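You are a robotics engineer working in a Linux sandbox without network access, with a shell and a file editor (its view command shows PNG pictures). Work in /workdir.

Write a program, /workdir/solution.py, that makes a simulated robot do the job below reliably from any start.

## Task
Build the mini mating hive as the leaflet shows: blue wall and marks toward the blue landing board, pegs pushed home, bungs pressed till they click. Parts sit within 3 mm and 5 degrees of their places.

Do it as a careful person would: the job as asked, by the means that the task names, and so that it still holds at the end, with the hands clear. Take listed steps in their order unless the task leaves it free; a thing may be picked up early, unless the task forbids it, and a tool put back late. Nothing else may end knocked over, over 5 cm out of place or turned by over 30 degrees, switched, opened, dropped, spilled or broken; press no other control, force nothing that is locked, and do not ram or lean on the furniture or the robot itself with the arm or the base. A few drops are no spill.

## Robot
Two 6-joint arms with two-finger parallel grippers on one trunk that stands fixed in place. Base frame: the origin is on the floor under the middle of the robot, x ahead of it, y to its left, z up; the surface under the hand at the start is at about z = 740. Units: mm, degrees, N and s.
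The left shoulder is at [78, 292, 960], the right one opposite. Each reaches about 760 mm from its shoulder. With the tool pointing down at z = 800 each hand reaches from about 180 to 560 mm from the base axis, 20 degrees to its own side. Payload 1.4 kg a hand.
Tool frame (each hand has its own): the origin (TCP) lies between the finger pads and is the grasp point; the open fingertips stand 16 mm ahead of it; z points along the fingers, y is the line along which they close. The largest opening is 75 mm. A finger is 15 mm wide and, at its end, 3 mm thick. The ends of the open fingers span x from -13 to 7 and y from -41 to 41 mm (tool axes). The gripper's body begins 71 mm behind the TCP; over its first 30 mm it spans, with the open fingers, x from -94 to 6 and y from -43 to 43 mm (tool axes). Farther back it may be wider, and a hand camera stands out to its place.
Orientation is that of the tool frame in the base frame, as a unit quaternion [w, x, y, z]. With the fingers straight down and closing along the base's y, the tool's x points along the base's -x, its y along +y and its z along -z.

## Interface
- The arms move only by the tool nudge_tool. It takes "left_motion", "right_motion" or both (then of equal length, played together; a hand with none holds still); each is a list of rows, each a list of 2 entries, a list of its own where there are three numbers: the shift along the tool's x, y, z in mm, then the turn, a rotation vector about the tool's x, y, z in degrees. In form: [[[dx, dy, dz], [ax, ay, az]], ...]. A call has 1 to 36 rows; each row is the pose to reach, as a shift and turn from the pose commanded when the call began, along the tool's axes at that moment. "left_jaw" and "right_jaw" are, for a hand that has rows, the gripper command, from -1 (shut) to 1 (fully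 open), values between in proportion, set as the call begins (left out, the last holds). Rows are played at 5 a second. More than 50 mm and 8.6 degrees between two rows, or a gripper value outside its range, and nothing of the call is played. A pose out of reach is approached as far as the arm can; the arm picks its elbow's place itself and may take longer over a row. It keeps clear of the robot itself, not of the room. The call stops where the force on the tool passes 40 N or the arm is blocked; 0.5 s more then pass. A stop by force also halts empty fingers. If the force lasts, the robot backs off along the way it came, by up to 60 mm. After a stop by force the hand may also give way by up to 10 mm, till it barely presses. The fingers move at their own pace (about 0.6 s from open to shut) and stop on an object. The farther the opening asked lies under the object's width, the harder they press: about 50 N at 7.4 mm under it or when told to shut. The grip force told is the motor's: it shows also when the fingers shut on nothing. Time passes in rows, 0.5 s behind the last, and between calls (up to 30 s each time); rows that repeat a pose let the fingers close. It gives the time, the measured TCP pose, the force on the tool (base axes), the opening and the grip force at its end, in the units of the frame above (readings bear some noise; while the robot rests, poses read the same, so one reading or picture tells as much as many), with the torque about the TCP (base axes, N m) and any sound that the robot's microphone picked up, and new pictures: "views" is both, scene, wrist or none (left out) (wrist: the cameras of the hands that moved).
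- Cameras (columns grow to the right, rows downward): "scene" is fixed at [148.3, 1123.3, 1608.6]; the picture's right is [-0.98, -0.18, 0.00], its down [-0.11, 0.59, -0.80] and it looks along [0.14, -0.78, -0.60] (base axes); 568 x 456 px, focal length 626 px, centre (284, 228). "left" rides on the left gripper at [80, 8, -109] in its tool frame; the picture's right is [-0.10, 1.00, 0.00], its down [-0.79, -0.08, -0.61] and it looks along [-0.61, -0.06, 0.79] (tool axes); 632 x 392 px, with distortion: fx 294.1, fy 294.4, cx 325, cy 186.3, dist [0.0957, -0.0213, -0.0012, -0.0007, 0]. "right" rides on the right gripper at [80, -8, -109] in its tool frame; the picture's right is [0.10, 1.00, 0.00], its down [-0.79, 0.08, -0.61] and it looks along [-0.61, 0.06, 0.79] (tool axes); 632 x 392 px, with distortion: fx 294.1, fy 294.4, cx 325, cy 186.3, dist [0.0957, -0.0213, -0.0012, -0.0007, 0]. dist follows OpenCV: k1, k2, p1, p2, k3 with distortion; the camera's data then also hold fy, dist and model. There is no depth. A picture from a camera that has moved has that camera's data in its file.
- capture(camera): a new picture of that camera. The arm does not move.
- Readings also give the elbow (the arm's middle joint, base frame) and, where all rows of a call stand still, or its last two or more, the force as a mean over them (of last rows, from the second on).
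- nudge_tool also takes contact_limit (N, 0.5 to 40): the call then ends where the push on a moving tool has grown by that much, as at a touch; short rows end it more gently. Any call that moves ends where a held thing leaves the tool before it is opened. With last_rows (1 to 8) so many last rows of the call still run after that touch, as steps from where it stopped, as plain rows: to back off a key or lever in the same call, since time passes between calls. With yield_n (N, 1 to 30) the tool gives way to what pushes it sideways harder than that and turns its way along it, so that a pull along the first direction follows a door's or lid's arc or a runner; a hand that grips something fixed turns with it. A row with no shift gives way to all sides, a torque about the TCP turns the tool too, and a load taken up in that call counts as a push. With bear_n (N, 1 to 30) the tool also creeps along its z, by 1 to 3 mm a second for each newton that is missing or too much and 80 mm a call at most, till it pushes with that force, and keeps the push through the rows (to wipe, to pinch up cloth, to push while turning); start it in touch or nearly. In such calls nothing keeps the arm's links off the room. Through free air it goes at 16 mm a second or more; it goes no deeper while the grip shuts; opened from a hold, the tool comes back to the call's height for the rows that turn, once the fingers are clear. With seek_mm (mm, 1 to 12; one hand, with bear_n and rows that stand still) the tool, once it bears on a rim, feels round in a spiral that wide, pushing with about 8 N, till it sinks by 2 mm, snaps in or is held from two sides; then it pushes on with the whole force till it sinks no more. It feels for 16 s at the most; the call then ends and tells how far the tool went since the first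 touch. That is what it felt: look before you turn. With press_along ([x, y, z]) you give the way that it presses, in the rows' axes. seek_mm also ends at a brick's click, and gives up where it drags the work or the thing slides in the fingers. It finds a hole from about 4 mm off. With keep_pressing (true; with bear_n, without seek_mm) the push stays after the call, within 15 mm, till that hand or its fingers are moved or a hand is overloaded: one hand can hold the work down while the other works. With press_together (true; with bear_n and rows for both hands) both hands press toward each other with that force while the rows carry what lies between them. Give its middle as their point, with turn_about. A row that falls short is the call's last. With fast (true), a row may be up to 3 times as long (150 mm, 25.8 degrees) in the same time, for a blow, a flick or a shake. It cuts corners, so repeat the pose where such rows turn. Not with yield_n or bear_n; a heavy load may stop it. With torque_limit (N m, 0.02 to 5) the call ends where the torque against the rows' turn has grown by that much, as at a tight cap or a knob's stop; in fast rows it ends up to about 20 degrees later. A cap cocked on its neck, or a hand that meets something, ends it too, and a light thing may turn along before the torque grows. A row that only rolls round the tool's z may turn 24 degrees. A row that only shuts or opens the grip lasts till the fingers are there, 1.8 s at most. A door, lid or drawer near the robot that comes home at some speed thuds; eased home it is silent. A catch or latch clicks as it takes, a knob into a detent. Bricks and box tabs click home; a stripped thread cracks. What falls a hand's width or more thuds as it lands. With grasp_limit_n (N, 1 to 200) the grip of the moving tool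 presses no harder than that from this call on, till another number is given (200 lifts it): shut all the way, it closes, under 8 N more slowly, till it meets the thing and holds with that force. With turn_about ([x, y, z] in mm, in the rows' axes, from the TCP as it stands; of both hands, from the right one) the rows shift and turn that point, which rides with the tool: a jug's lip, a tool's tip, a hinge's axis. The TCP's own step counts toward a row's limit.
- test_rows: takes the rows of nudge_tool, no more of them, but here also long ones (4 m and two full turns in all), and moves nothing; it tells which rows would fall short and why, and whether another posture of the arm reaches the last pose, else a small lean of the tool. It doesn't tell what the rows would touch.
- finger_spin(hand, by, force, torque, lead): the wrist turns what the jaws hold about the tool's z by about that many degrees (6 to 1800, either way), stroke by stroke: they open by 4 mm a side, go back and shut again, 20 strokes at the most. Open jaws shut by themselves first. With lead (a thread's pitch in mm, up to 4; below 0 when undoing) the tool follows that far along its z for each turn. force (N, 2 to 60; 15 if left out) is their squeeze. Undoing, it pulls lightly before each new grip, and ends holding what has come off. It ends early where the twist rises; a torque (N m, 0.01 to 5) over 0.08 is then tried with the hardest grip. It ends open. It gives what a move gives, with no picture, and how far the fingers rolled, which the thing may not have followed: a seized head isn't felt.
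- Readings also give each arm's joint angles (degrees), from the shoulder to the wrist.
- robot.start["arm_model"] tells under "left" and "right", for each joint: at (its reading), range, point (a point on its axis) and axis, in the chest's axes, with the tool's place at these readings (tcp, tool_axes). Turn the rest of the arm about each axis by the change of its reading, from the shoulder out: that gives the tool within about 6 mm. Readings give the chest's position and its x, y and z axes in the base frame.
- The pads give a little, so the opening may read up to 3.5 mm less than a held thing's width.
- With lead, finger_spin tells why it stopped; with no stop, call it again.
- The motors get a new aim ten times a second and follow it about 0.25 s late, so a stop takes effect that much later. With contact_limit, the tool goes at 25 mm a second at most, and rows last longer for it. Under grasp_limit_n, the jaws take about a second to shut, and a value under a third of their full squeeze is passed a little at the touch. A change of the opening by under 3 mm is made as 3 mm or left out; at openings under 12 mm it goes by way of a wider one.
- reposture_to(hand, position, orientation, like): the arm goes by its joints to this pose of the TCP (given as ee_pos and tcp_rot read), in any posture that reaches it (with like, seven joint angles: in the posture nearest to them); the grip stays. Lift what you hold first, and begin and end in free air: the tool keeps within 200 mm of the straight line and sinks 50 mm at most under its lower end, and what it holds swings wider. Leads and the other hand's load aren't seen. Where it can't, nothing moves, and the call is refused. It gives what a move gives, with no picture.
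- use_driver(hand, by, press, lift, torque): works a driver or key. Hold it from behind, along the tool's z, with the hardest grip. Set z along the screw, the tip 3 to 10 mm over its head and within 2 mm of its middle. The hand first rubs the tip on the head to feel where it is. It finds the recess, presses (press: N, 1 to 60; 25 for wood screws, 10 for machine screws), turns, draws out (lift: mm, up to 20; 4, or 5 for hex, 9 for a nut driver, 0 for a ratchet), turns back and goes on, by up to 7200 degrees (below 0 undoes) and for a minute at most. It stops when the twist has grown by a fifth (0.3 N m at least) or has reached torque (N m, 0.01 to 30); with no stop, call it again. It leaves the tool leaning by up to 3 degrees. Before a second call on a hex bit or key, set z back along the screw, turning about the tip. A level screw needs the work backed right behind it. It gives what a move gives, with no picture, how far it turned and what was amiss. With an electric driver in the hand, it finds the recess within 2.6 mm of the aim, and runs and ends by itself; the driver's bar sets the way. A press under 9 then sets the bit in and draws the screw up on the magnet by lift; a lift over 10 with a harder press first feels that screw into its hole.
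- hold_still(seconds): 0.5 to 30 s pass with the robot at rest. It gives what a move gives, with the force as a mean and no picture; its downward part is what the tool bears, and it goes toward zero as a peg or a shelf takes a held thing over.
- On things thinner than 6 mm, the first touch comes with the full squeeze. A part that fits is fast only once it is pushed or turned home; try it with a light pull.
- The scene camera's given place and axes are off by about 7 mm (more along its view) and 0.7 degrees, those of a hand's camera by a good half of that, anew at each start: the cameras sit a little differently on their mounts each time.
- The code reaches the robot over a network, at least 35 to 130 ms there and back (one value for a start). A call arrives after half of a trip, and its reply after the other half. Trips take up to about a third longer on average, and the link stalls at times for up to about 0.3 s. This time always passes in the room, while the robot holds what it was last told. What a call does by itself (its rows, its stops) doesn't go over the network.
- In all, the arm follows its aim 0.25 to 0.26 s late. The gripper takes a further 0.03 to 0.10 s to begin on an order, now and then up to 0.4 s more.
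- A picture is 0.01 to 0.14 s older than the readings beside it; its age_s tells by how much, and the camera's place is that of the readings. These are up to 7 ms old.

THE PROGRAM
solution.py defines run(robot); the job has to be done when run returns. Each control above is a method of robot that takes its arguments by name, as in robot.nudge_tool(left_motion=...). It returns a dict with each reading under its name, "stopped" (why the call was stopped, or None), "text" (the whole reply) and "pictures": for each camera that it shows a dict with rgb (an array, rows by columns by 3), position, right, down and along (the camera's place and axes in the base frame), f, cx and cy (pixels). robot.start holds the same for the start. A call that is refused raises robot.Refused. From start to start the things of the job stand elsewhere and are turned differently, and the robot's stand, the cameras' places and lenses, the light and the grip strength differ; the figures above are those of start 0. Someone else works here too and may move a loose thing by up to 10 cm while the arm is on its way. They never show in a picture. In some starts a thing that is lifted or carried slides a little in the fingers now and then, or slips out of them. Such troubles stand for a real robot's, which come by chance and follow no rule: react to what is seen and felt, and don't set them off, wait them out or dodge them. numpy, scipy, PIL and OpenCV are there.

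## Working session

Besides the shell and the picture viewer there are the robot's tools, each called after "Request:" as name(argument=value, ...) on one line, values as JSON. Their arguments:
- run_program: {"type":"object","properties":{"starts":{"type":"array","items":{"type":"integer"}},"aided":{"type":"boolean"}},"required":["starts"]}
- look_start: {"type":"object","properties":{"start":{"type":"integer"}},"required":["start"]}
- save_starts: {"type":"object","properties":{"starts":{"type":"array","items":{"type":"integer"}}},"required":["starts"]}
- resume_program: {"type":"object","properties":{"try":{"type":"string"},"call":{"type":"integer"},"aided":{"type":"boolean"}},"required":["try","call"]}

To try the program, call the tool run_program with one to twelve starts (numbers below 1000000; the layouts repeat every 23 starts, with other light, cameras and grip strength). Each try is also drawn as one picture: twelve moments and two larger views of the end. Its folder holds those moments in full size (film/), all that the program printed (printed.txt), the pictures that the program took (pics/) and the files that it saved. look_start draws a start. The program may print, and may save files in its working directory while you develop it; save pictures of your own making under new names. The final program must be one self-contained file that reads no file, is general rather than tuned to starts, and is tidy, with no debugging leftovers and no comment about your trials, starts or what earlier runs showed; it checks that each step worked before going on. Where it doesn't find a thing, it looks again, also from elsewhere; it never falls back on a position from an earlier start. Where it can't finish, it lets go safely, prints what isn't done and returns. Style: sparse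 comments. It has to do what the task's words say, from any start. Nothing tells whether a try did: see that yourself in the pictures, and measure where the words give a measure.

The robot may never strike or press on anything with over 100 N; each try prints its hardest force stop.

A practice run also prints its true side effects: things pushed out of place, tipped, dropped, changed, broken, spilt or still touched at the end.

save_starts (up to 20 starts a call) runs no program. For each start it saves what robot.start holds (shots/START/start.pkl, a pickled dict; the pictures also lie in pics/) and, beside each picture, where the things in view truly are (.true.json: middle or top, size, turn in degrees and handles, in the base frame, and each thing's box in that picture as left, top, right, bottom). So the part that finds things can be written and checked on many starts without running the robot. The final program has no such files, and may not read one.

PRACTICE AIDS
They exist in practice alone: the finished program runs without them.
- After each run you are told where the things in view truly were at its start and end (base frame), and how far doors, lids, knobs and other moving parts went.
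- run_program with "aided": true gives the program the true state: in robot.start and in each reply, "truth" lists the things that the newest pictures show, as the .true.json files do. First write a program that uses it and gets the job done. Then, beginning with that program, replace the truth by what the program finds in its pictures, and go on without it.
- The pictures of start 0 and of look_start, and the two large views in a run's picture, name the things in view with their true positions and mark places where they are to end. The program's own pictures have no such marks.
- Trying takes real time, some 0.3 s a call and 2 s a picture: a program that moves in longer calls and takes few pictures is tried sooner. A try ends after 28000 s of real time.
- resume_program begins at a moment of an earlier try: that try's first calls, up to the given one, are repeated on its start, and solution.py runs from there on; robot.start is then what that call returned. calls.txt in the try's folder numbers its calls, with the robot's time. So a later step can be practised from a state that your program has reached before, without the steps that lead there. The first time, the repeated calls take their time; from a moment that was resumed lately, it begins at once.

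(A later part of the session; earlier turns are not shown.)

```bash
cd /workdir; ls; ls src runs; wc -l src/*.py dev2.py
```

```text
A.pkl
dev.py
dev2.py
k0.py
m1.py
m10.py
m2.py
m3.py
m4.py
m5.py
m6.py
m7.py
m8.py
m9.py
mont.py
pics
pnp.pkl
runs
shots
solution.py
src
start0
up.py
v
runs:
002_start1
004_start0
005_start1
006_start15
006_start21
006_start35
006_start36
007_start36

src:
a_geom.py
b_shape.py
c_parts.py
d_view.py
e_world.py
exp.py
kin.py
t1.py
t2.py
t3.py
vis0.py
  165 src/a_geom.py
   93 src/b_shape.py
   12 src/c_parts.py
  144 src/d_view.py
  215 src/e_world.py
   37 src/exp.py
   38 src/kin.py
   29 src/t1.py
   32 src/t2.py
   25 src/t3.py
  101 src/vis0.py
   70 dev2.py
  961 total
```

```bash
cd /workdir; cat src/a_geom.py src/b_shape.py src/c_parts.py
```

```text
"""Builds the mini mating hive with two arms and their hand cameras."""
import itertools

import cv2
import numpy as np
from scipy.spatial.transform import Rotation

cv2.setNumThreads(1)

# ---------------------------------------------------------------- geometry (mm, degrees)

RAD = np.pi / 180
TABLE_Z = 740.
UP = np.array([0., 0., 1.])
norm = np.linalg.norm


def unit(v):
    return np.asarray(v, float) / (norm(v) + 1e-12)


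def skew(v):
    return np.array([[0, -v[2], v[1]], [v[2], 0, -v[0]], [-v[1], v[0], 0]])


def rot(v):
    return cv2.Rodrigues(np.array(v, float) * RAD)[0]


def rotvec(R):
    return Rotation.from_matrix(R).as_rotvec(degrees=True)


def rx(a):
    return rot([a, 0, 0])


def ry(a):
    return rot([0, a, 0])


def rz(a):
    return rot([0, 0, a])


def pose(p=(0, 0, 0), R=None):
    T = np.eye(4)
    T[:3, 3] = p
    if R is not None:
        T[:3, :3] = R
    return T


def inv(T):
    out = np.zeros_like(T)
    out[..., :3, :3] = np.swapaxes(T[..., :3, :3], -1, -2)
    out[..., :3, 3] = -(out[..., :3, :3] @ T[..., :3, 3:])[..., 0]
    out[..., 3, 3] = 1
    return out


def apply(T, points):
    return np.asarray(points) @ T[:3, :3].T + T[:3, 3]


def twist(x):
    return pose(x[:3], rot(x[3:]))


def untwist(T):
    return np.r_[T[:3, 3], rotvec(T[:3, :3])]


def adjoint(T):
    A = np.zeros((6, 6))
    A[:3, :3] = A[3:, 3:] = T[:3, :3]
    A[:3, 3:] = skew(T[:3, 3]) @ T[:3, :3] * RAD
    return A


def gap(A, B):
    d = untwist(inv(A) @ B)
    return norm(d[:3]), norm(d[3:])


def blend(A, B, share):
    return A @ twist(untwist(inv(A) @ B) * share)


def heading(v):
    return np.arctan2(v[1], v[0]) / RAD


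def quaternion_matrix(q):
    return Rotation.from_quat([q[1], q[2], q[3], q[0]]).as_matrix()


# ---------------------------------------------------------------- kinematics (side: left 1, right -1)

DOWN = np.diag([-1., 1., -1.])
Q_MIN = np.array([-148., -88, 2, -88, 2, -118])
Q_MAX = np.array([173., 118, 175, 88, 178, 118])
UPPER_ARM, FOREARM, FOREARM_ANGLE = 264., np.hypot(245, 60), heading([245, 60])
JOINT_AXES = [2, 1, 1, 1, 0, 2]
TOOL = pose([-44, 0, -166.3], DOWN)


def joint_signs(side):
    return np.array([-side, 1, 1, 1, side, side])


def links(side, q):
    """Frames of the six links and the tool, for one posture or an array of them."""
    angles = (np.asarray(q, float) - [0, 0, 90, 90, 90, 0]) * joint_signs(side) * RAD
    shifts = [(60, 300 * side, 960), (20, 0, 0), (0, 0, UPPER_ARM), (245, 0, 60), (0, 0, -74), (0, 0, 0)]
    frames, T = [], np.eye(4)
    for j, (axis, shift) in enumerate(zip(JOINT_AXES, shifts)):
        step = np.empty(angles.shape[:-1] + (4, 4))
        step[...] = pose(shift)
        a, b = (axis + 1) % 3, (axis + 2) % 3
        step[..., a, a] = step[..., b, b] = np.cos(angles[..., j])
        step[..., b, a] = np.sin(angles[..., j])
        step[..., a, b] = -step[..., b, a]
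        T = T @ step
        frames.append(T)
    return frames + [T @ TOOL]


def forward(side, q):
    return links(side, q)[-1]


def inverse(side, T):
    """Joint angles for one tool pose or an array of them; NaN where the arm is too short."""
    R = T[..., :3, :3]
    wrist = T[..., :3, 3] - 166.3 * R[..., 2] - 44 * R[..., 0] - [60, 300 * side, 960]
    turn = np.arctan2(wrist[..., 1], wrist[..., 0])
    c, s = np.cos(turn)[..., None], np.sin(turn)[..., None]
    M = R @ DOWN
    ahead, across = c * M[..., 0, :] + s * M[..., 1, :], c * M[..., 1, :] - s * M[..., 0, :]
    roll = -np.arcsin(np.clip(across[..., 2], -1, 1))
    pitch = np.arctan2(ahead[..., 2], M[..., 2, 2])
    spin = np.arctan2(across[..., 0], across[..., 1])
    x = np.hypot(wrist[..., 0], wrist[..., 1]) - 20 + 74 * np.sin(pitch)
    z = wrist[..., 2] + 74 * np.cos(pitch)
    with np.errstate(invalid="ignore"):
        bend = np.arccos((x * x + z * z - UPPER_ARM ** 2 - FOREARM ** 2) / (2 * UPPER_ARM * FOREARM))
    shoulder = (np.arctan2(x, z) - np.arctan2(FOREARM * np.sin(bend), UPPER_ARM + FOREARM * np.cos(bend))) / RAD
    elbow = bend / RAD + FOREARM_ANGLE
    return np.stack([-side * turn / RAD, shoulder, elbow, pitch / RAD + 180 - shoulder - elbow,
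                     90 + side * roll / RAD, side * spin / RAD], -1)


def joint_twists(side, q):
    """World twist for one degree of each joint, as columns."""
    frames = np.array(links(side, q)[:6])
    axes = frames[range(6), :3, JOINT_AXES] * joint_signs(side)[:, None]
    return np.vstack([np.cross(frames[:, :3, 3], axes).T * RAD, axes.T])


def camera_mount(side):
    right, along = unit([-.0972 * side, .9953, 0]), np.array([-.6096, -.0595 * side, .7905])
    along = unit(along - right * (right @ along))
    return pose([80.1, 8.1 * side, -108.7], np.c_[right, np.cross(along, right), along])


# ---------------------------------------------------------------- shapes

AXIS_ORDER = {"z": [0, 1, 2], "y": [0, 2, 1], "x": [2, 0, 1]}


def rect(x0, x1, y0, y1):
    return [(x0, y0), (x1, y0), (x1, y1), (x0, y1)]


def ring(x, y, radius, n=20, start=0):
    return [(x + radius * np.cos(a), y + radius * np.sin(a)) for a in (start + np.arange(n) * 360 / n) * RAD]


def mirrored(half):
    return half + [(-a, b) for a, b in half[::-1]]


class Shape:
    """Coloured faces for the cameras and a few blocks for collision tests."""

    def __init__(self, outline_only=False):
        self.vertices, self.faces, self.edges, self.blocks = [], [], [], []
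        self.outline_only = outline_only

    def add_loop(self, points, height, axis):
        first = len(self.vertices)
        self.vertices += [np.array([a, b, height], float)[AXIS_ORDER[axis]] for a, b in points]
        return list(range(first, len(self.vertices)))

    def add_face(self, loops, normal, colour, lift=0.):
        self.faces.append((loops, normal, colour, lift))
        return len(self.faces) - 1

    def prism(self, axis, h0, h1, outline, cap, side=None, holes=(), top=None):
        order, lower, upper = AXIS_ORDER[axis], [], []
        bottom_face, top_face = self.add_face(lower, -UP[order], cap), self.add_face(upper, UP[order], cap)
        for k, points in enumerate([outline, *holes]):
            a, b = self.add_loop(points, h0, axis), self.add_loop(top if top and not k else points, h1, axis)
            lower.append(a)
            upper.append(b)
            P, V, walls = np.array(points, float), self.vertices, []
            outward = np.sign(np.sum(P[:, 0] * np.roll(P[:, 1], -1) - P[:, 1] * np.roll(P[:, 0], -1))) * (-1 if k else 1)
            for i in range(len(P)):
                j = (i + 1) % len(P)
                normal = unit(skew(V[a[j]] - V[a[i]]) @ (V[b[i]] - V[a[i]]))
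                normal *= outward * np.sign(normal @ np.array([P[j, 1] - P[i, 1], P[i, 0] - P[j, 0], 0])[order])
                walls.append(self.add_face([[a[i], a[j], b[j], b[i]]], normal, side or cap))
                self.edges += [(a[i], a[j], bottom_face, walls[i]), (b[i], b[j], top_face, walls[i])]
            self.edges += [(a[i], b[i], walls[i - 1], walls[i]) for i in range(len(P))]
        return self

    def block(self, x0, x1, y0, y1, z0, z1):
        self.blocks.append([(x0 + x1) / 2, (y0 + y1) / 2, (z0 + z1) / 2, abs(x1 - x0) / 2, abs(y1 - y0) / 2, abs(z1 - z0) / 2])
        return self

    def box(self, x0, x1, y0, y1, z0, z1, cap, side=None):
        return self.prism("z", z0, z1, rect(x0, x1, y0, y1), cap, side).block(x0, x1, y0, y1, z0, z1)

    def mark(self, axis, height, sign, points, colour):
        loop = self.add_loop(points, height, axis)
        face = self.add_face([loop], sign * UP[AXIS_ORDER[axis]], colour, .2)
        self.edges += [(loop[i - 1], loop[i], face, face) for i in range(len(loop))]
        return self

    def done(self):
        self.vertices, self.edges, self.blocks = np.array(self.vertices), np.array(self.edges), np.array(self.blocks)
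        self.normals, self.colours, self.lifts = (np.array([f[k] for f in self.faces], float) for k in (1, 2, 3))
        self.anchors = self.vertices[[f[0][0][0] for f in self.faces]]
        self.corners = np.concatenate([f[0][0] for f in self.faces])
        self.first_corners = np.cumsum([0] + [len(f[0][0]) for f in self.faces[:-1]])
        a, b = self.edges[:, 2], self.edges[:, 3]
        self.rounded = ((self.normals[a] * self.normals[b]).sum(1) > .9) & (a != b)
        self.centre = (self.vertices.min(0) + self.vertices.max(0)) / 2
        self.radius = norm(self.vertices - self.centre, axis=1).max()
        return self


TABLE, DARK = (128, 82, 55), (45, 43, 44)
# z, back x, inner y, outer y
FINGER = [(16, -5.8, 0, 3.1), (-8.3, -24, 0, 6.8), (-37.2, -50.9, 2, 18.6), (-48.8, -80, 2.5, 23.5), (-62.4, -88, 2.5, 23.6)]


def gripper_shape(side, opening):
    shape, half = Shape(outline_only=True), opening / 2
    for sign in (1, -1):
        cuts = [rect(6.5, back, sign * (half + inner), sign * (half + outer)) for _, back, inner, outer in FINGER]
        for k in range(len(FINGER) - 1):
            shape.prism("z", FINGER[k + 1][0], FINGER[k][0], cuts[k + 1], DARK, top=cuts[k])
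    shape.box(-6.5, 6.5, side * (half - 35.1), side * (half + 23.6), -69.7, -62.9, DARK)
    shape.box(-60, 6.5, side * (half + 2.5), side * (half + 23.6), -69.7, -62.4, DARK)
    return shape.box(-85, -3, -38.6, 38.6, -100, -68.5, DARK).done()


PLY, BURNT, BLUE = (228, 200, 170), (45, 30, 22), (60, 120, 200)


def floor_shape():
    slots = [rect(x0, x1, y - 2.8, y + 2.8) for x0, x1 in ((-78.4, -41.6), (8.6, 31.4)) for y in (60, -60)]
    outline, shape = rect(-125, 125, -85, 85), Shape()
    shape.prism("z", 10, 15, outline, PLY, BURNT, slots + [rect(-74.8, 26.8, -35.8, 35.8), rect(58.25, 98.75, -41.75, 41.75)])
    shape.prism("z", 0, 10, outline, PLY, BURNT, slots + [rect(-66, 18, -27, 27)])
    shape.block(-125, -66, -85, 85, 0, 15).block(18, 125, -85, 85, 0, 15).block(-66, 18, 27, 85, 0, 15).block(-66, 18, -85, -27, 0, 15)
    return shape.box(-150, -125, -45, 45, 0, 15, BLUE, BURNT).done()
```

```bash
cd /workdir; cat src/d_view.py src/e_world.py dev2.py
```

```text
# ---------------------------------------------------------------- pictures

def features(rgb):
    total = rgb.sum(-1, keepdims=True)
    return np.concatenate([2.2 * np.sqrt(total / 765 + .01), -3 * np.diff(rgb, axis=-1) / (total + 45)], -1).astype(np.float32)


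def sample(image, uv):
    uv = np.asarray(uv, np.float32)
    return cv2.remap(image, uv[..., 0], uv[..., 1], cv2.INTER_LINEAR, borderMode=cv2.BORDER_REPLICATE)


class Edges:
    """Points along the visible edges of a shape, with the colours expected on their two sides."""

    def __init__(self, **columns):
        self.__dict__.update(columns)

    def only(self, keep):
        return Edges(**{name: column[keep] for name, column in self.__dict__.items()})

    def __len__(self):
        return len(self.points)


class View:
    """An undistorted picture. Shapes are given to it as (shape, pose in the camera's frame)."""

    def __init__(self, picture):
        self.h, self.w = picture["rgb"].shape[:2]
        self.f, self.c = picture["f"], np.array([picture["cx"], picture["cy"]])
        lens = np.array([[self.f, 0, self.c[0]], [0, picture.get("fy", self.f), self.c[1]], [0, 0, 1]])
        ideal = np.array([[self.f, 0, self.c[0]], [0, self.f, self.c[1]], [0, 0, 1]])
        distortion = np.array(picture.get("dist", np.zeros(5)), float)
        mx, my = cv2.initUndistortRectifyMap(lens, distortion, None, ideal, (self.w, self.h), cv2.CV_32FC1)
        self.rgb = cv2.remap(picture["rgb"], mx, my, cv2.INTER_CUBIC, borderMode=cv2.BORDER_REPLICATE)
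        self.valid = (mx > 1) & (mx < self.w - 2) & (my > 1) & (my < self.h - 2)
        self.light = cv2.GaussianBlur(cv2.LUT(self.rgb, (255 * np.linspace(0, 1, 256) ** 2.2).astype(np.float32)), (0, 0), .6)
        U, _, V = np.linalg.svd(np.c_[picture["right"], picture["down"], picture["along"]])
        self.camera = pose(picture["position"], U @ V)

    def pixels(self, P):
        return P[..., :2] / np.maximum(P[..., 2:], 1) * self.f + self.c

    def rays(self, uv):
        uv = np.asarray(uv, float)
        return np.concatenate([(uv - self.c) / self.f, np.ones(uv.shape[:-1] + (1,))], -1)

    def may_show(self, shape, T):
        x, y, z = apply(T, shape.centre)
        return abs(x) < 1.1 * z + 1.5 * shape.radius and abs(y) < .7 * z + 1.25 * shape.radius

    def render(self, items):
        """Inverse depth and face number of each pixel."""
        depth, face = np.zeros((self.h, self.w), np.float32), np.full((self.h, self.w), -1, np.int32)
        xs = ((np.arange(self.w) - self.c[0]) / self.f).astype(np.float32)
        ys = ((np.arange(self.h) - self.c[1]) / self.f).astype(np.float32)[:, None]
        first = 0
        for shape, T in items:
            P, N = apply(T, shape.vertices), shape.normals @ T[:3, :3].T
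            offset = (N * apply(T, shape.anchors)).sum(1) + shape.lifts
            fixed = np.round(np.clip(self.pixels(P), -9000, 9000) * 16).astype(np.int32)
            low = np.maximum(np.minimum.reduceat(fixed[shape.corners], shape.first_corners) // 16, 0)
            high = np.minimum(np.maximum.reduceat(fixed[shape.corners], shape.first_corners) // 16 + 2, (self.w, self.h))
            nearest = np.minimum.reduceat(P[shape.corners, 2], shape.first_corners)
            for k in np.flatnonzero((offset < -.3) & (high > low).all(1) & (nearest > 5)).tolist():
                (x0, y0), (x1, y1) = low[k].tolist(), high[k].tolist()
                mask = np.zeros((y1 - y0, x1 - x0), np.uint8)
                cv2.fillPoly(mask, [fixed[loop] for loop in shape.faces[k][0]], 1, shift=4, offset=(-16 * x0, -16 * y0))
                a, b, c = (N[k] / offset[k]).tolist()
                plane = np.minimum(a * xs[x0:x1] + (b * ys[y0:y1] + c), 1 / (float(nearest[k]) - .5))
                mask = mask.view(bool) & (plane > depth[y0:y1, x0:x1])
                np.copyto(depth[y0:y1, x0:x1], plane, where=mask)
                np.copyto(face[y0:y1, x0:x1], first + k, where=mask)
            first += len(shape.faces)
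        return depth, face

    def edges(self, items, wanted, up, spacing=4.):
        _, face = self.render(items)
        normals = np.vstack([s.normals @ T[:3, :3].T for s, T in items] + [up])
        offsets = (normals * np.vstack([apply(T, s.anchors) for s, T in items] + [-1e6 * up])).sum(1)
        colours = np.vstack([s.colours for s, _ in items] + [TABLE])
        looks = features(colours * (.74 + .26 * normals @ up)[:, None])
        first, found = np.cumsum([0] + [len(s.faces) for s, _ in items]), []
        for k in wanted:
            shape, T = items[k]
            P, E = apply(T, shape.vertices), shape.edges
            front = offsets[first[k]:first[k + 1]] < 0
            shown = np.where(shape.rounded, front[E[:, 2]] ^ front[E[:, 3]], front[E[:, 2]] | front[E[:, 3]])
            index = np.flatnonzero(shown & (P[E[:, :2], 2] > 12).all(1))
            along = self.pixels(P[E[index, 1]]) - self.pixels(P[E[index, 0]])
            length = norm(along, axis=1) + 1e-9
            count = np.where(length > 1.5, np.clip(np.round(length / spacing), 1, 200), 0).astype(int)
            j = np.repeat(np.arange(len(index)), count)
            share = (np.arange(len(j)) - np.repeat(np.cumsum(count) - count, count) + .5) / count[j]
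            points = shape.vertices[E[index[j], 0]] * (1 - share[:, None]) + shape.vertices[E[index[j], 1]] * share[:, None]
            e = Edges(points=points, uv=self.pixels(apply(T, points)), index=index[j], share=share,
                      normal=(along / length[:, None])[j, ::-1] * [1, -1])
            e = e.only(((e.uv > 4) & (e.uv < (self.w - 5, self.h - 5))).all(1))
            Q, clear, own, beside = apply(T, e.points), np.ones(len(e), bool), np.zeros(len(e), bool), []
            for step in (-1.7, 1.7):
                x, y = np.round(e.uv + step * e.normal).astype(int).T
                i = face[y, x]
                adjacent = (i[:, None] == first[k] + E[e.index, 2:]).any(1)
                height = (normals[i] * Q).sum(1) - offsets[i]
                own |= adjacent | ((abs(height) < 1.5) & (i >= first[k]) & (i < first[k + 1]))
                clear &= self.valid[y, x] & (adjacent | (height > -.6))
                beside.append(i)
            a, b = beside
            e.before, e.after, e.alike = looks[a], looks[b], (colours[a] == colours[b]).all(1)
            e.inside = np.stack([(i >= first[k]) & (i < first[k + 1]) for i in beside], 1)
            flat = ((normals[a] * normals[b]).sum(1) > .9) | shape.outline_only
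            found.append(e.only(clear & own & ~(e.alike & flat)))
        return found

    def scan(self, e, reach):
        """Across each edge point: offsets, how well the colour step there fits, and where steps peak."""
        offsets = np.arange(-reach - 1.5, reach + 1.6, .5)
        line = e.uv[:, None] + offsets[None, :, None] * e.normal[:, None]
        light = sum(sample(self.light, line + s * (e.normal[:, None, ::-1] * [1, -1])) for s in (-1.2, 0, 1.2)) / 3
        slope = norm(light[:, 4:] - light[:, :-4], axis=2)
        look = features(255 * (light / 255) ** (1 / 2.2))
        step, expected = (look[:, 4:] - look[:, :-4])[:, 1:-1], e.after - e.before
        size = norm(expected, axis=1, keepdims=True)
        fit = np.where(e.alike[:, None] | (size < .25), .6 * norm(step, axis=2),
                       np.maximum((step * (expected / (size + 1e-6))[:, None]).sum(2), 0))
        a, b, c = slope[:, :-2], slope[:, 1:-1], slope[:, 2:]
        peak = (b >= a) & (b > c) & (fit > .05)
        return offsets[3:-3] + .25 * np.clip((a - c) / np.minimum(a - 2 * b + c, -1e-6), -1, 1), peak * fit / (fit + .25)

    def jacobian(self, e, T):
        """Pixel motion across the edges for a twist of the shape in its own frame."""
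        Q = apply(T, e.points)
        G = np.c_[e.normal, -(e.normal * Q[:, :2]).sum(1) / Q[:, 2]] * (self.f / Q[:, 2:]) @ T[:3, :3]
        return np.c_[G, np.cross(e.points, G) * RAD]


def nearest_steps(scan, expected, spread):
    places, strength = scan
    score = strength * np.exp(-.5 * ((places - expected[:, None]) / np.reshape(spread, (-1, 1))) ** 2)
    rows, best = np.arange(len(places)), score.argmax(1)
    return places[rows, best], np.where(score[rows, best] > .01, strength[rows, best], 0)


# ---------------------------------------------------------------- what is known: a Kalman filter over arms and parts

class Body:
    """A part. Its pose is kept relative to a parent: the room (None), a hand or another part."""

    def __init__(self, world, name, shape, T, spread, parent=None):
        self.world, self.name, self.shape, self.parent = world, name, shape, parent
        self.local = T if parent is None else inv(parent.T) @ T
        self.slot = world.allot(6)
        self.loosen(spread)
        world.bodies.append(self)

    @property
    def T(self):
        return self.local if self.parent is None else self.parent.T @ self.local

    def jacobian(self):
        J = np.zeros((6, len(self.world.P))) if self.parent is None else self.parent.jacobian()
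        J[:, self.slot] += adjoint(self.T)
        return J

    def loosen(self, spread, axes=None):
        """Adds uncertainty along the given axes (the room's by default), about the body's origin."""
        A = np.kron(np.eye(2), self.T[:3, :3].T @ (np.eye(3) if axes is None else axes))
        self.world.P[self.slot, self.slot] += A @ np.diag(np.square(spread)) @ A.T

    def attach(self, parent):
        T, J, P = self.T, self.jacobian(), self.world.P
        F = np.eye(len(P))
        F[self.slot] = adjoint(inv(T)) @ (J if parent is None else J - parent.jacobian())
        self.world.P = F @ P @ F.T
        self.parent, self.local = parent, T if parent is None else inv(parent.T) @ T

    def reset(self, T, spread, parent=None):
        self.parent, self.local = parent, T if parent is None else inv(parent.T) @ T
        self.world.P[self.slot] = self.world.P[:, self.slot] = 0
        self.loosen(spread)


class ArmModel:
    """Where a hand and its camera truly are, given the motor readings."""
    OFFSET, BASE, PLAY, MOUNT, DRIFT = (slice(k, k + 6) for k in range(0, 30, 6))
    DRIFT_SPREAD = np.array([.07, .06, .06, .1, .1, .12])

    def __init__(self, world, name):
        self.world, self.name, self.side = world, name, 1 if name == "left" else -1
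        self.slot, self.origin = world.allot(30), pose([60, 300 * self.side, 960])
        self.errors = np.r_[np.zeros(6), 0, 0, -2, 0, -.6, 0, -.15, -.04, -.03, -.08, -.1, -.14, np.zeros(12)]
        spread = np.r_[.8, .9, 1.2, 3.5, 2, 2.5, 5, 5, 4, .5, .5, .2, [.05] * 6, 2.5, 2.5, 4.5, .3, .3, .3, self.DRIFT_SPREAD]
        usual, mix = np.array([15., 20, 85, 75, 90, 15]), np.eye(30)
        mix[6:9, :6] = -(adjoint(pose(-forward(self.side, usual)[:3, 3])) @ joint_twists(self.side, usual))[:3]
        world.P[self.slot, self.slot] = mix @ np.diag(spread ** 2) @ mix.T
        self.q, self.play, self.opening, self.cached = None, np.zeros(6), 75., None

    def read(self, reply):
        q = np.delete(reply[self.name + "_joint angles"], 2)
        T = pose(reply[self.name + "_ee_pos"], quaternion_matrix(reply[self.name + "_tcp_rot"]))
        J = adjoint(inv(T)) @ joint_twists(self.side, q)
        weight = 1 / np.square([.12, .12, .12, .06, .06, .06])
        q = q + np.linalg.solve(J.T * weight @ J + np.eye(6) / .04 ** 2, J.T @ (weight * untwist(inv(forward(self.side, q)) @ T)))
        if self.q is not None:
            moved = np.where(abs(q - self.q) > .04, q - self.q, 0)
            self.play = np.clip(self.play + moved / .15, -1, 1)
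            kept = np.exp(-abs(moved) / 30 - .1 * moved.any())
            drift = np.arange(len(self.world.P))[self.slot][self.DRIFT]
            self.errors[self.DRIFT] *= kept
            self.world.P[drift] *= kept[:, None]
            self.world.P[:, drift] *= kept
            self.world.P[drift, drift] += (1 - kept ** 2) * self.DRIFT_SPREAD ** 2
        self.q, self.opening, self.cached = q, reply[self.name + "_gripper_width"], None

    def true_angles(self, q, play):
        e, pitch, roll = self.errors, (q[..., 1:4].sum(-1) - 180) * RAD, (q[..., 4] - 90) * RAD
        q = q + e[self.OFFSET] + e[self.PLAY] * play + e[self.DRIFT]
        q[..., 3] -= np.sin(pitch) * (.35 + .25 * np.cos(roll))
        q[..., 4] -= np.sin(roll) * np.cos(pitch) * .28
        return q

    def base(self):
        return self.origin @ twist(self.errors[self.BASE]) @ inv(self.origin)

    def tool_at(self, q, play=0):
        return self.base() @ forward(self.side, self.true_angles(q, play))

    def angles_for(self, T, play=0):
        """Motor angles that truly bring the tool to T."""
        goal = inverse(self.side, inv(self.base()) @ T)
        q = goal - self.errors[self.OFFSET]
        return q + goal - self.true_angles(q, play)

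    @property
    def T(self):
        if self.cached is None:
            self.cached = self.tool_at(self.q, self.play)
        return self.cached

    def mount(self):
        return camera_mount(self.side) @ twist(self.errors[self.MOUNT])

    def camera(self):
        return self.T @ self.mount()

    def jacobian(self, of_camera=False):
        J, own = np.zeros((6, len(self.world.P))), np.zeros((6, 30))
        own[:, self.OFFSET] = own[:, self.DRIFT] = adjoint(self.base()) @ joint_twists(self.side, self.true_angles(self.q, self.play))
        own[:, self.PLAY] = own[:, self.OFFSET] * self.play
        own[:, self.BASE] = adjoint(self.origin)
        if of_camera:
            own[:, self.MOUNT] = adjoint(self.camera())
        J[:, self.slot] = own
        return J

    @property
    def shape(self):
        return gripper_shape(self.side, self.opening)


class World:
    SLACK = np.square([.1, .1, .1, .05, .05, .05])

    def __init__(self):
        self.P, self.bodies, self.arms = np.zeros((0, 0)), [], []

    def allot(self, size):
        self.P = np.pad(self.P, (0, size))
        return slice(len(self.P) - size, len(self.P))

    def state(self):
        return [a.errors.copy() for a in self.arms], [b.local for b in self.bodies]

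    def set_state(self, state, change):
        for arm, errors in zip(self.arms, state[0]):
            arm.errors, arm.cached = errors + change[arm.slot], None
        for body, local in zip(self.bodies, state[1]):
            body.local = local @ twist(change[body.slot])

    def constrain(self, A, values, spread):
        """Takes in that A @ (change of state) should be these values."""
        PA = self.P @ A.T
        gain = PA @ np.linalg.inv(A @ PA + np.diag(np.square(spread)))
        self.set_state(self.state(), gain @ values)
        self.P = self.P - gain @ PA.T

    def in_view(self, arm, view):
        eye = inv(arm.camera())
        return [thing for thing in self.arms + self.bodies if view.may_show(thing.shape, eye @ thing.T)]

    def observe(self, arm, view, wanted=None, least=.45):
        """Fits the filter to the edges in a picture. Returns (share of edges found, their number) for each thing."""
        things, start = self.in_view(arm, view), self.state()
        shapes = [thing.shape for thing in things]
        wanted = [t for t in things if (t in self.bodies if wanted is None else t in wanted)]
        result, used = {}, list(wanted)
        while used:
            scores, change, shrink = self.fit_edges(arm, view, things, shapes, used, start)
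            result.update(scores)
            wrong = [t for t in used if scores[t][0] < least and scores[t][1] >= 8]
            if not wrong:
                self.P = self.P - shrink
                self.P = (self.P + self.P.T) / 2
                break
            used = [t for t in used if t not in wrong]
            self.set_state(start, 0 * change)
        return result

    def fit_edges(self, arm, view, things, shapes, used, start):
        n, change, slack = 6 * len(used), np.zeros(len(self.P)), np.zeros(6 * len(used))
        belief, limit = None, 30.
        while True:
            eye, J = inv(arm.camera()), arm.jacobian(of_camera=True)
            A = np.vstack([adjoint(inv(t.T)) @ (t.jacobian() - J) for t in used])
            prior = A @ self.P @ A.T + np.diag(np.tile(self.SLACK, len(used)))
            belief = prior if belief is None else belief
            items = [(shape, eye @ t.T) for shape, t in zip(shapes, things)]
            order, matches, widest = [things.index(t) for t in used], [], 0
            for k, e in enumerate(view.edges(items, order, eye[:3, 2], 6. if limit > 8 else 4.)):
                part = slice(6 * k, 6 * k + 6)
                if len(e) >= 8:
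                    j = view.jacobian(e, items[order[k]][1])
                    spread = np.clip(1.5 * np.sqrt(((j @ belief[part, part]) * j).sum(1)), 1.2, limit / 2)
                    widest = max(widest, np.median(spread))
                    matches.append((used[k], part, j, spread, view.scan(e, np.ceil(2 * np.percentile(spread, 80)))))
            here = A @ change
            y, scores = here + slack, {t: (0., 0) for t in used}
            for narrowing in (1., .7, .5, .35):
                H, b = np.zeros((n, n)), np.zeros(n)
                for thing, part, j, spread, scan in matches:
                    expected = j @ (y - here)[part]
                    place, strength = nearest_steps(scan, expected, np.maximum(spread * narrowing, 1))
                    scale = np.maximum(spread * narrowing * .6, .45)
                    weight = strength / (scale ** 2 + (place - expected) ** 2) / 4
                    H[part, part], b[part] = j.T * weight @ j, j.T @ (weight * (place + j @ here[part]))
                    scores[thing] = (np.mean((abs(place - expected) < .9) & (strength > 0)), len(j))
                solver = np.linalg.inv(np.eye(n) + H @ prior)
                y = prior @ solver @ b
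            change = self.P @ A.T @ solver @ b
            slack = y - A @ change
            self.set_state(start, change)
            if widest < 1.6 and np.abs(y - here).max() < 1.5 or limit < 2.5:
                return scores, change, self.P @ A.T @ solver @ H @ A @ self.P
            belief, limit = 9 * prior @ solver + .1 * belief, min(limit, 2 * widest + 2) * .6

    def find_fingers(self, arm, view):
        """Corrects the camera's place on the hand from the outline of the fingers."""
        T, grid = inv(arm.mount()), np.arange(-13.5, 14, 1.5)
        e = view.edges([(arm.shape, T)], [0], -T[:3, 2], 6.)[0]
        dark = cv2.GaussianBlur(((view.rgb.max(2) < 80) & (np.ptp(view.rgb, axis=2) < 20)).astype(np.float32), (0, 0), 2)
        shifts = np.array(list(itertools.product(grid, repeat=3)))
        uv, outward = view.pixels(apply(T, e.points) + shifts[:, None]), 3 * e.normal * np.where(e.inside[:, :1], 1, -1)
        best = shifts[(sample(dark, uv - outward) - sample(dark, uv + outward)).mean(1).argmax()]
        A = np.eye(len(self.P))[arm.slot][arm.MOUNT][:3]
        self.constrain(A, -best, [1.2, 1.2, 1.5])
        return self.observe(arm, view, [arm])[arm][0]

import sys,pickle,json,inspect,time,os
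os.environ['OPENBLAS_NUM_THREADS']='1'
for f in ('a_geom','b_shape','c_parts','d_view','e_world'):exec(compile(open(f'src/{f}.py').read(),f,'exec'))
np.set_printoptions(precision=2,suppress=True,linewidth=200)
_L={}
def log(run):
    if run not in _L:_L[run]=pickle.load(open(f'runs/{run}/log.pkl','rb'))
    return _L[run]
def start(s): return pickle.load(open(f'shots/{s}/start.pkl','rb'))
def truth(start):
    T={}
    for t in json.load(open(f'shots/{start%23}/pics/000_scene.true.json'))['things']:T.setdefault(t['name'],[]).append(t)
    return T
def defaults(f): return {k:v.default for k,v in inspect.signature(f).parameters.items()}
def overlay(v,items,scale=2,col=(0,255,0),up=None):
    im=cv2.resize(v.rgb,None,fx=scale,fy=scale,interpolation=cv2.INTER_CUBIC)
    for s in v.edges(items,range(len(items)),v.camera[2,:3],3. if scale<2.5 else 2.):
        for p in s.uv: cv2.circle(im,tuple(np.round(((p+.5)*scale-.5)*16).astype(int)),8,col,-1,cv2.LINE_AA,4)
    return im
def rectify(v,T,axis,h,a0,a1,b0,b1,s=4):
    A,B=np.meshgrid(np.arange(a0*s,a1*s+1)/s,np.arange(b1*s,b0*s-1,-1)/s);P=np.stack([A,B,A*0+h],-1)[...,AXIS_ORDER[axis]]
    uv=v.pixels(apply(T,P)).astype(np.float32);return cv2.remap(v.rgb,uv[...,0],uv[...,1],cv2.INTER_CUBIC)
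def br(im,g=.7): return (255*(im/255)**g).astype(np.uint8)
exec('def grid'+open('dev.py').read().split('def grid')[1].split('PLY=')[0].replace('rgb=False','rgb=True'))
def R4(v,T,axis,h,a0,a1,b0,b1,s=4,st=10): return grid(br(rectify(v,T,axis,h,a0,a1,b0,b1,s)),a0,a1,b0,b1,s,st)
def shapefit(build,obs,fixed=(),Rs=(4,3,2,2),psig=3.,p0=None,verbose=True):
    """obs: dict(v, T=cam<-model, sig=pose prior, cam=[other items], g=group sharing one model pose shift)"""
    p0=dict(p0 or defaults(build));p=dict(p0);keys=[k for k in p if k not in fixed and isinstance(p[k],(int,float))];n=len(keys)
    gs={}
    for ob in obs: ob.setdefault('g',id(ob));gs.setdefault(ob['g'],len(gs));ob['x']=np.zeros(6);ob.setdefault('T0',ob['T'])
    N=n+6*len(gs);Y=np.zeros(N);pr=np.r_[[psig]*n,np.zeros(N-n)]
    for ob in obs:k=n+6*gs[ob['g']];pr[k:k+6]=ob.get('gsig',(3,3,3,2,2,2));ob['k']=k
    for R in Rs:
        sh=build(**p);dV=np.stack([(build(**{**p,k:p[k]+.01}).vertices-sh.vertices)/.01 for k in keys]+[sh.vertices*0],-1)[...,:n];data=[]
        for ob in obs:
            v=ob['v'];k=ob['k'];T=ob['T']=ob['T0']@twist(Y[k:k+6]+ob['x']);e=v.edges([(sh,T)]+ob.get('cam',[]),[0],v.camera[2,:3],3.)[0]
            if len(e)<8:continue
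            J=v.jacobian(e,T);E=sh.edges[e.index];t=e.share[:,None,None];K=np.zeros((len(e),N));K[:,:n]=np.einsum('ni,nik->nk',J[:,:3],dV[E[:,0]]*(1-t)+dV[E[:,1]]*t);K[:,k:k+6]=J
            data.append([ob,v.scan(e,R),J,K,np.zeros(6)])
        y=np.zeros(N)
        for s in (R*.7,R*.5,R*.35,R*.35):
            H=np.diag(1/pr**2);b=-Y/pr**2;back=[]
            for ob,sc,J,K,x in data:
                Pi=np.diag(1/np.square(ob.get('sig',(.5,.5,.5,.15,.15,.15))));ex=J@x+K@y;d,w=nearest_steps(sc,ex,max(s,1));r=d-ex;c=max(s*.5,.4);ww=w/(c*c+r*r)/5
                A=np.linalg.inv(J.T*ww@J+Pi);B=J.T*ww@K;e=J.T@(ww*d)-Pi@ob['x'];H+=K.T*ww@K-B.T@A@B;b+=K.T@(ww*d)-B.T@A@e;back.append((A,B,e));ob['inl']=((abs(r)<.8)&(w>0)).mean()
            y=np.linalg.solve(H,b)
            for D,(A,B,e) in zip(data,back):D[4]=A@(e-B@y)
        for D in data:D[0]['x']=D[0]['x']+D[4]
        Y+=y
        for i,k in enumerate(keys):p[k]=p0[k]+Y[i]
    for ob in obs:ob['T']=ob['T0']@twist(Y[ob['k']:ob['k']+6]+ob['x'])
    sd=np.sqrt(np.diag(np.linalg.inv(H)))
    if verbose:print(' '.join(f'{k}={p[k]:.2f}'+(f'(±{s:.1f})' if s>.15 else '') for k,s in zip(keys,sd)));print('inl',np.percentile([ob['inl'] for ob in obs if 'inl' in ob],[0,25,50,75,100]),len(data))
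    return p
def flat(t,z=740): return pose([*t['centre'][:2],z],rz(t['yaw']))
def replay(run,st,add=None,verbose=False,passes=1):
    """calibrates on the floor; returns world and (index, arm, view, camera pose) for each picture"""
    W=World();W.arms+=[ArmModel(W,'left'),ArmModel(W,'right')];s=start(st);A={a.name:a for a in W.arms}
    for a in W.arms:a.read(s);W.find_fingers(a,View(s['pictures'][a.name]))
    Body(W,'floor',floor_shape(),flat(truth(st)['hive floor'][0])@pose([12.5,0,0]),[.3,.3,.01,.01,.01,.3])
    if add:add(W)
    for p in range(passes):
      out={}
      for i,o in enumerate(log(run)):
        for a in W.arms:a.read(o)
        for h,pic in o['pictures'].items():
            if h=='scene':continue
            v=View(pic);c0=A[h].camera();t=time.time();r=W.observe(A[h],v);v.C=A[h].camera();v.arm=A[h];v.own=[(A[h].shape,inv(A[h].mount()))];v.tools={a.name:a.T for a in W.arms};out[i if h==o.get('hand',h) else (i,h)]=v
            if verbose:print(i,h[0],untwist(inv(c0)@v.C),{b.name:(round(float(x[0]),2),x[1]) for b,x in r.items()},round(time.time()-t,2))
    return W,out
```

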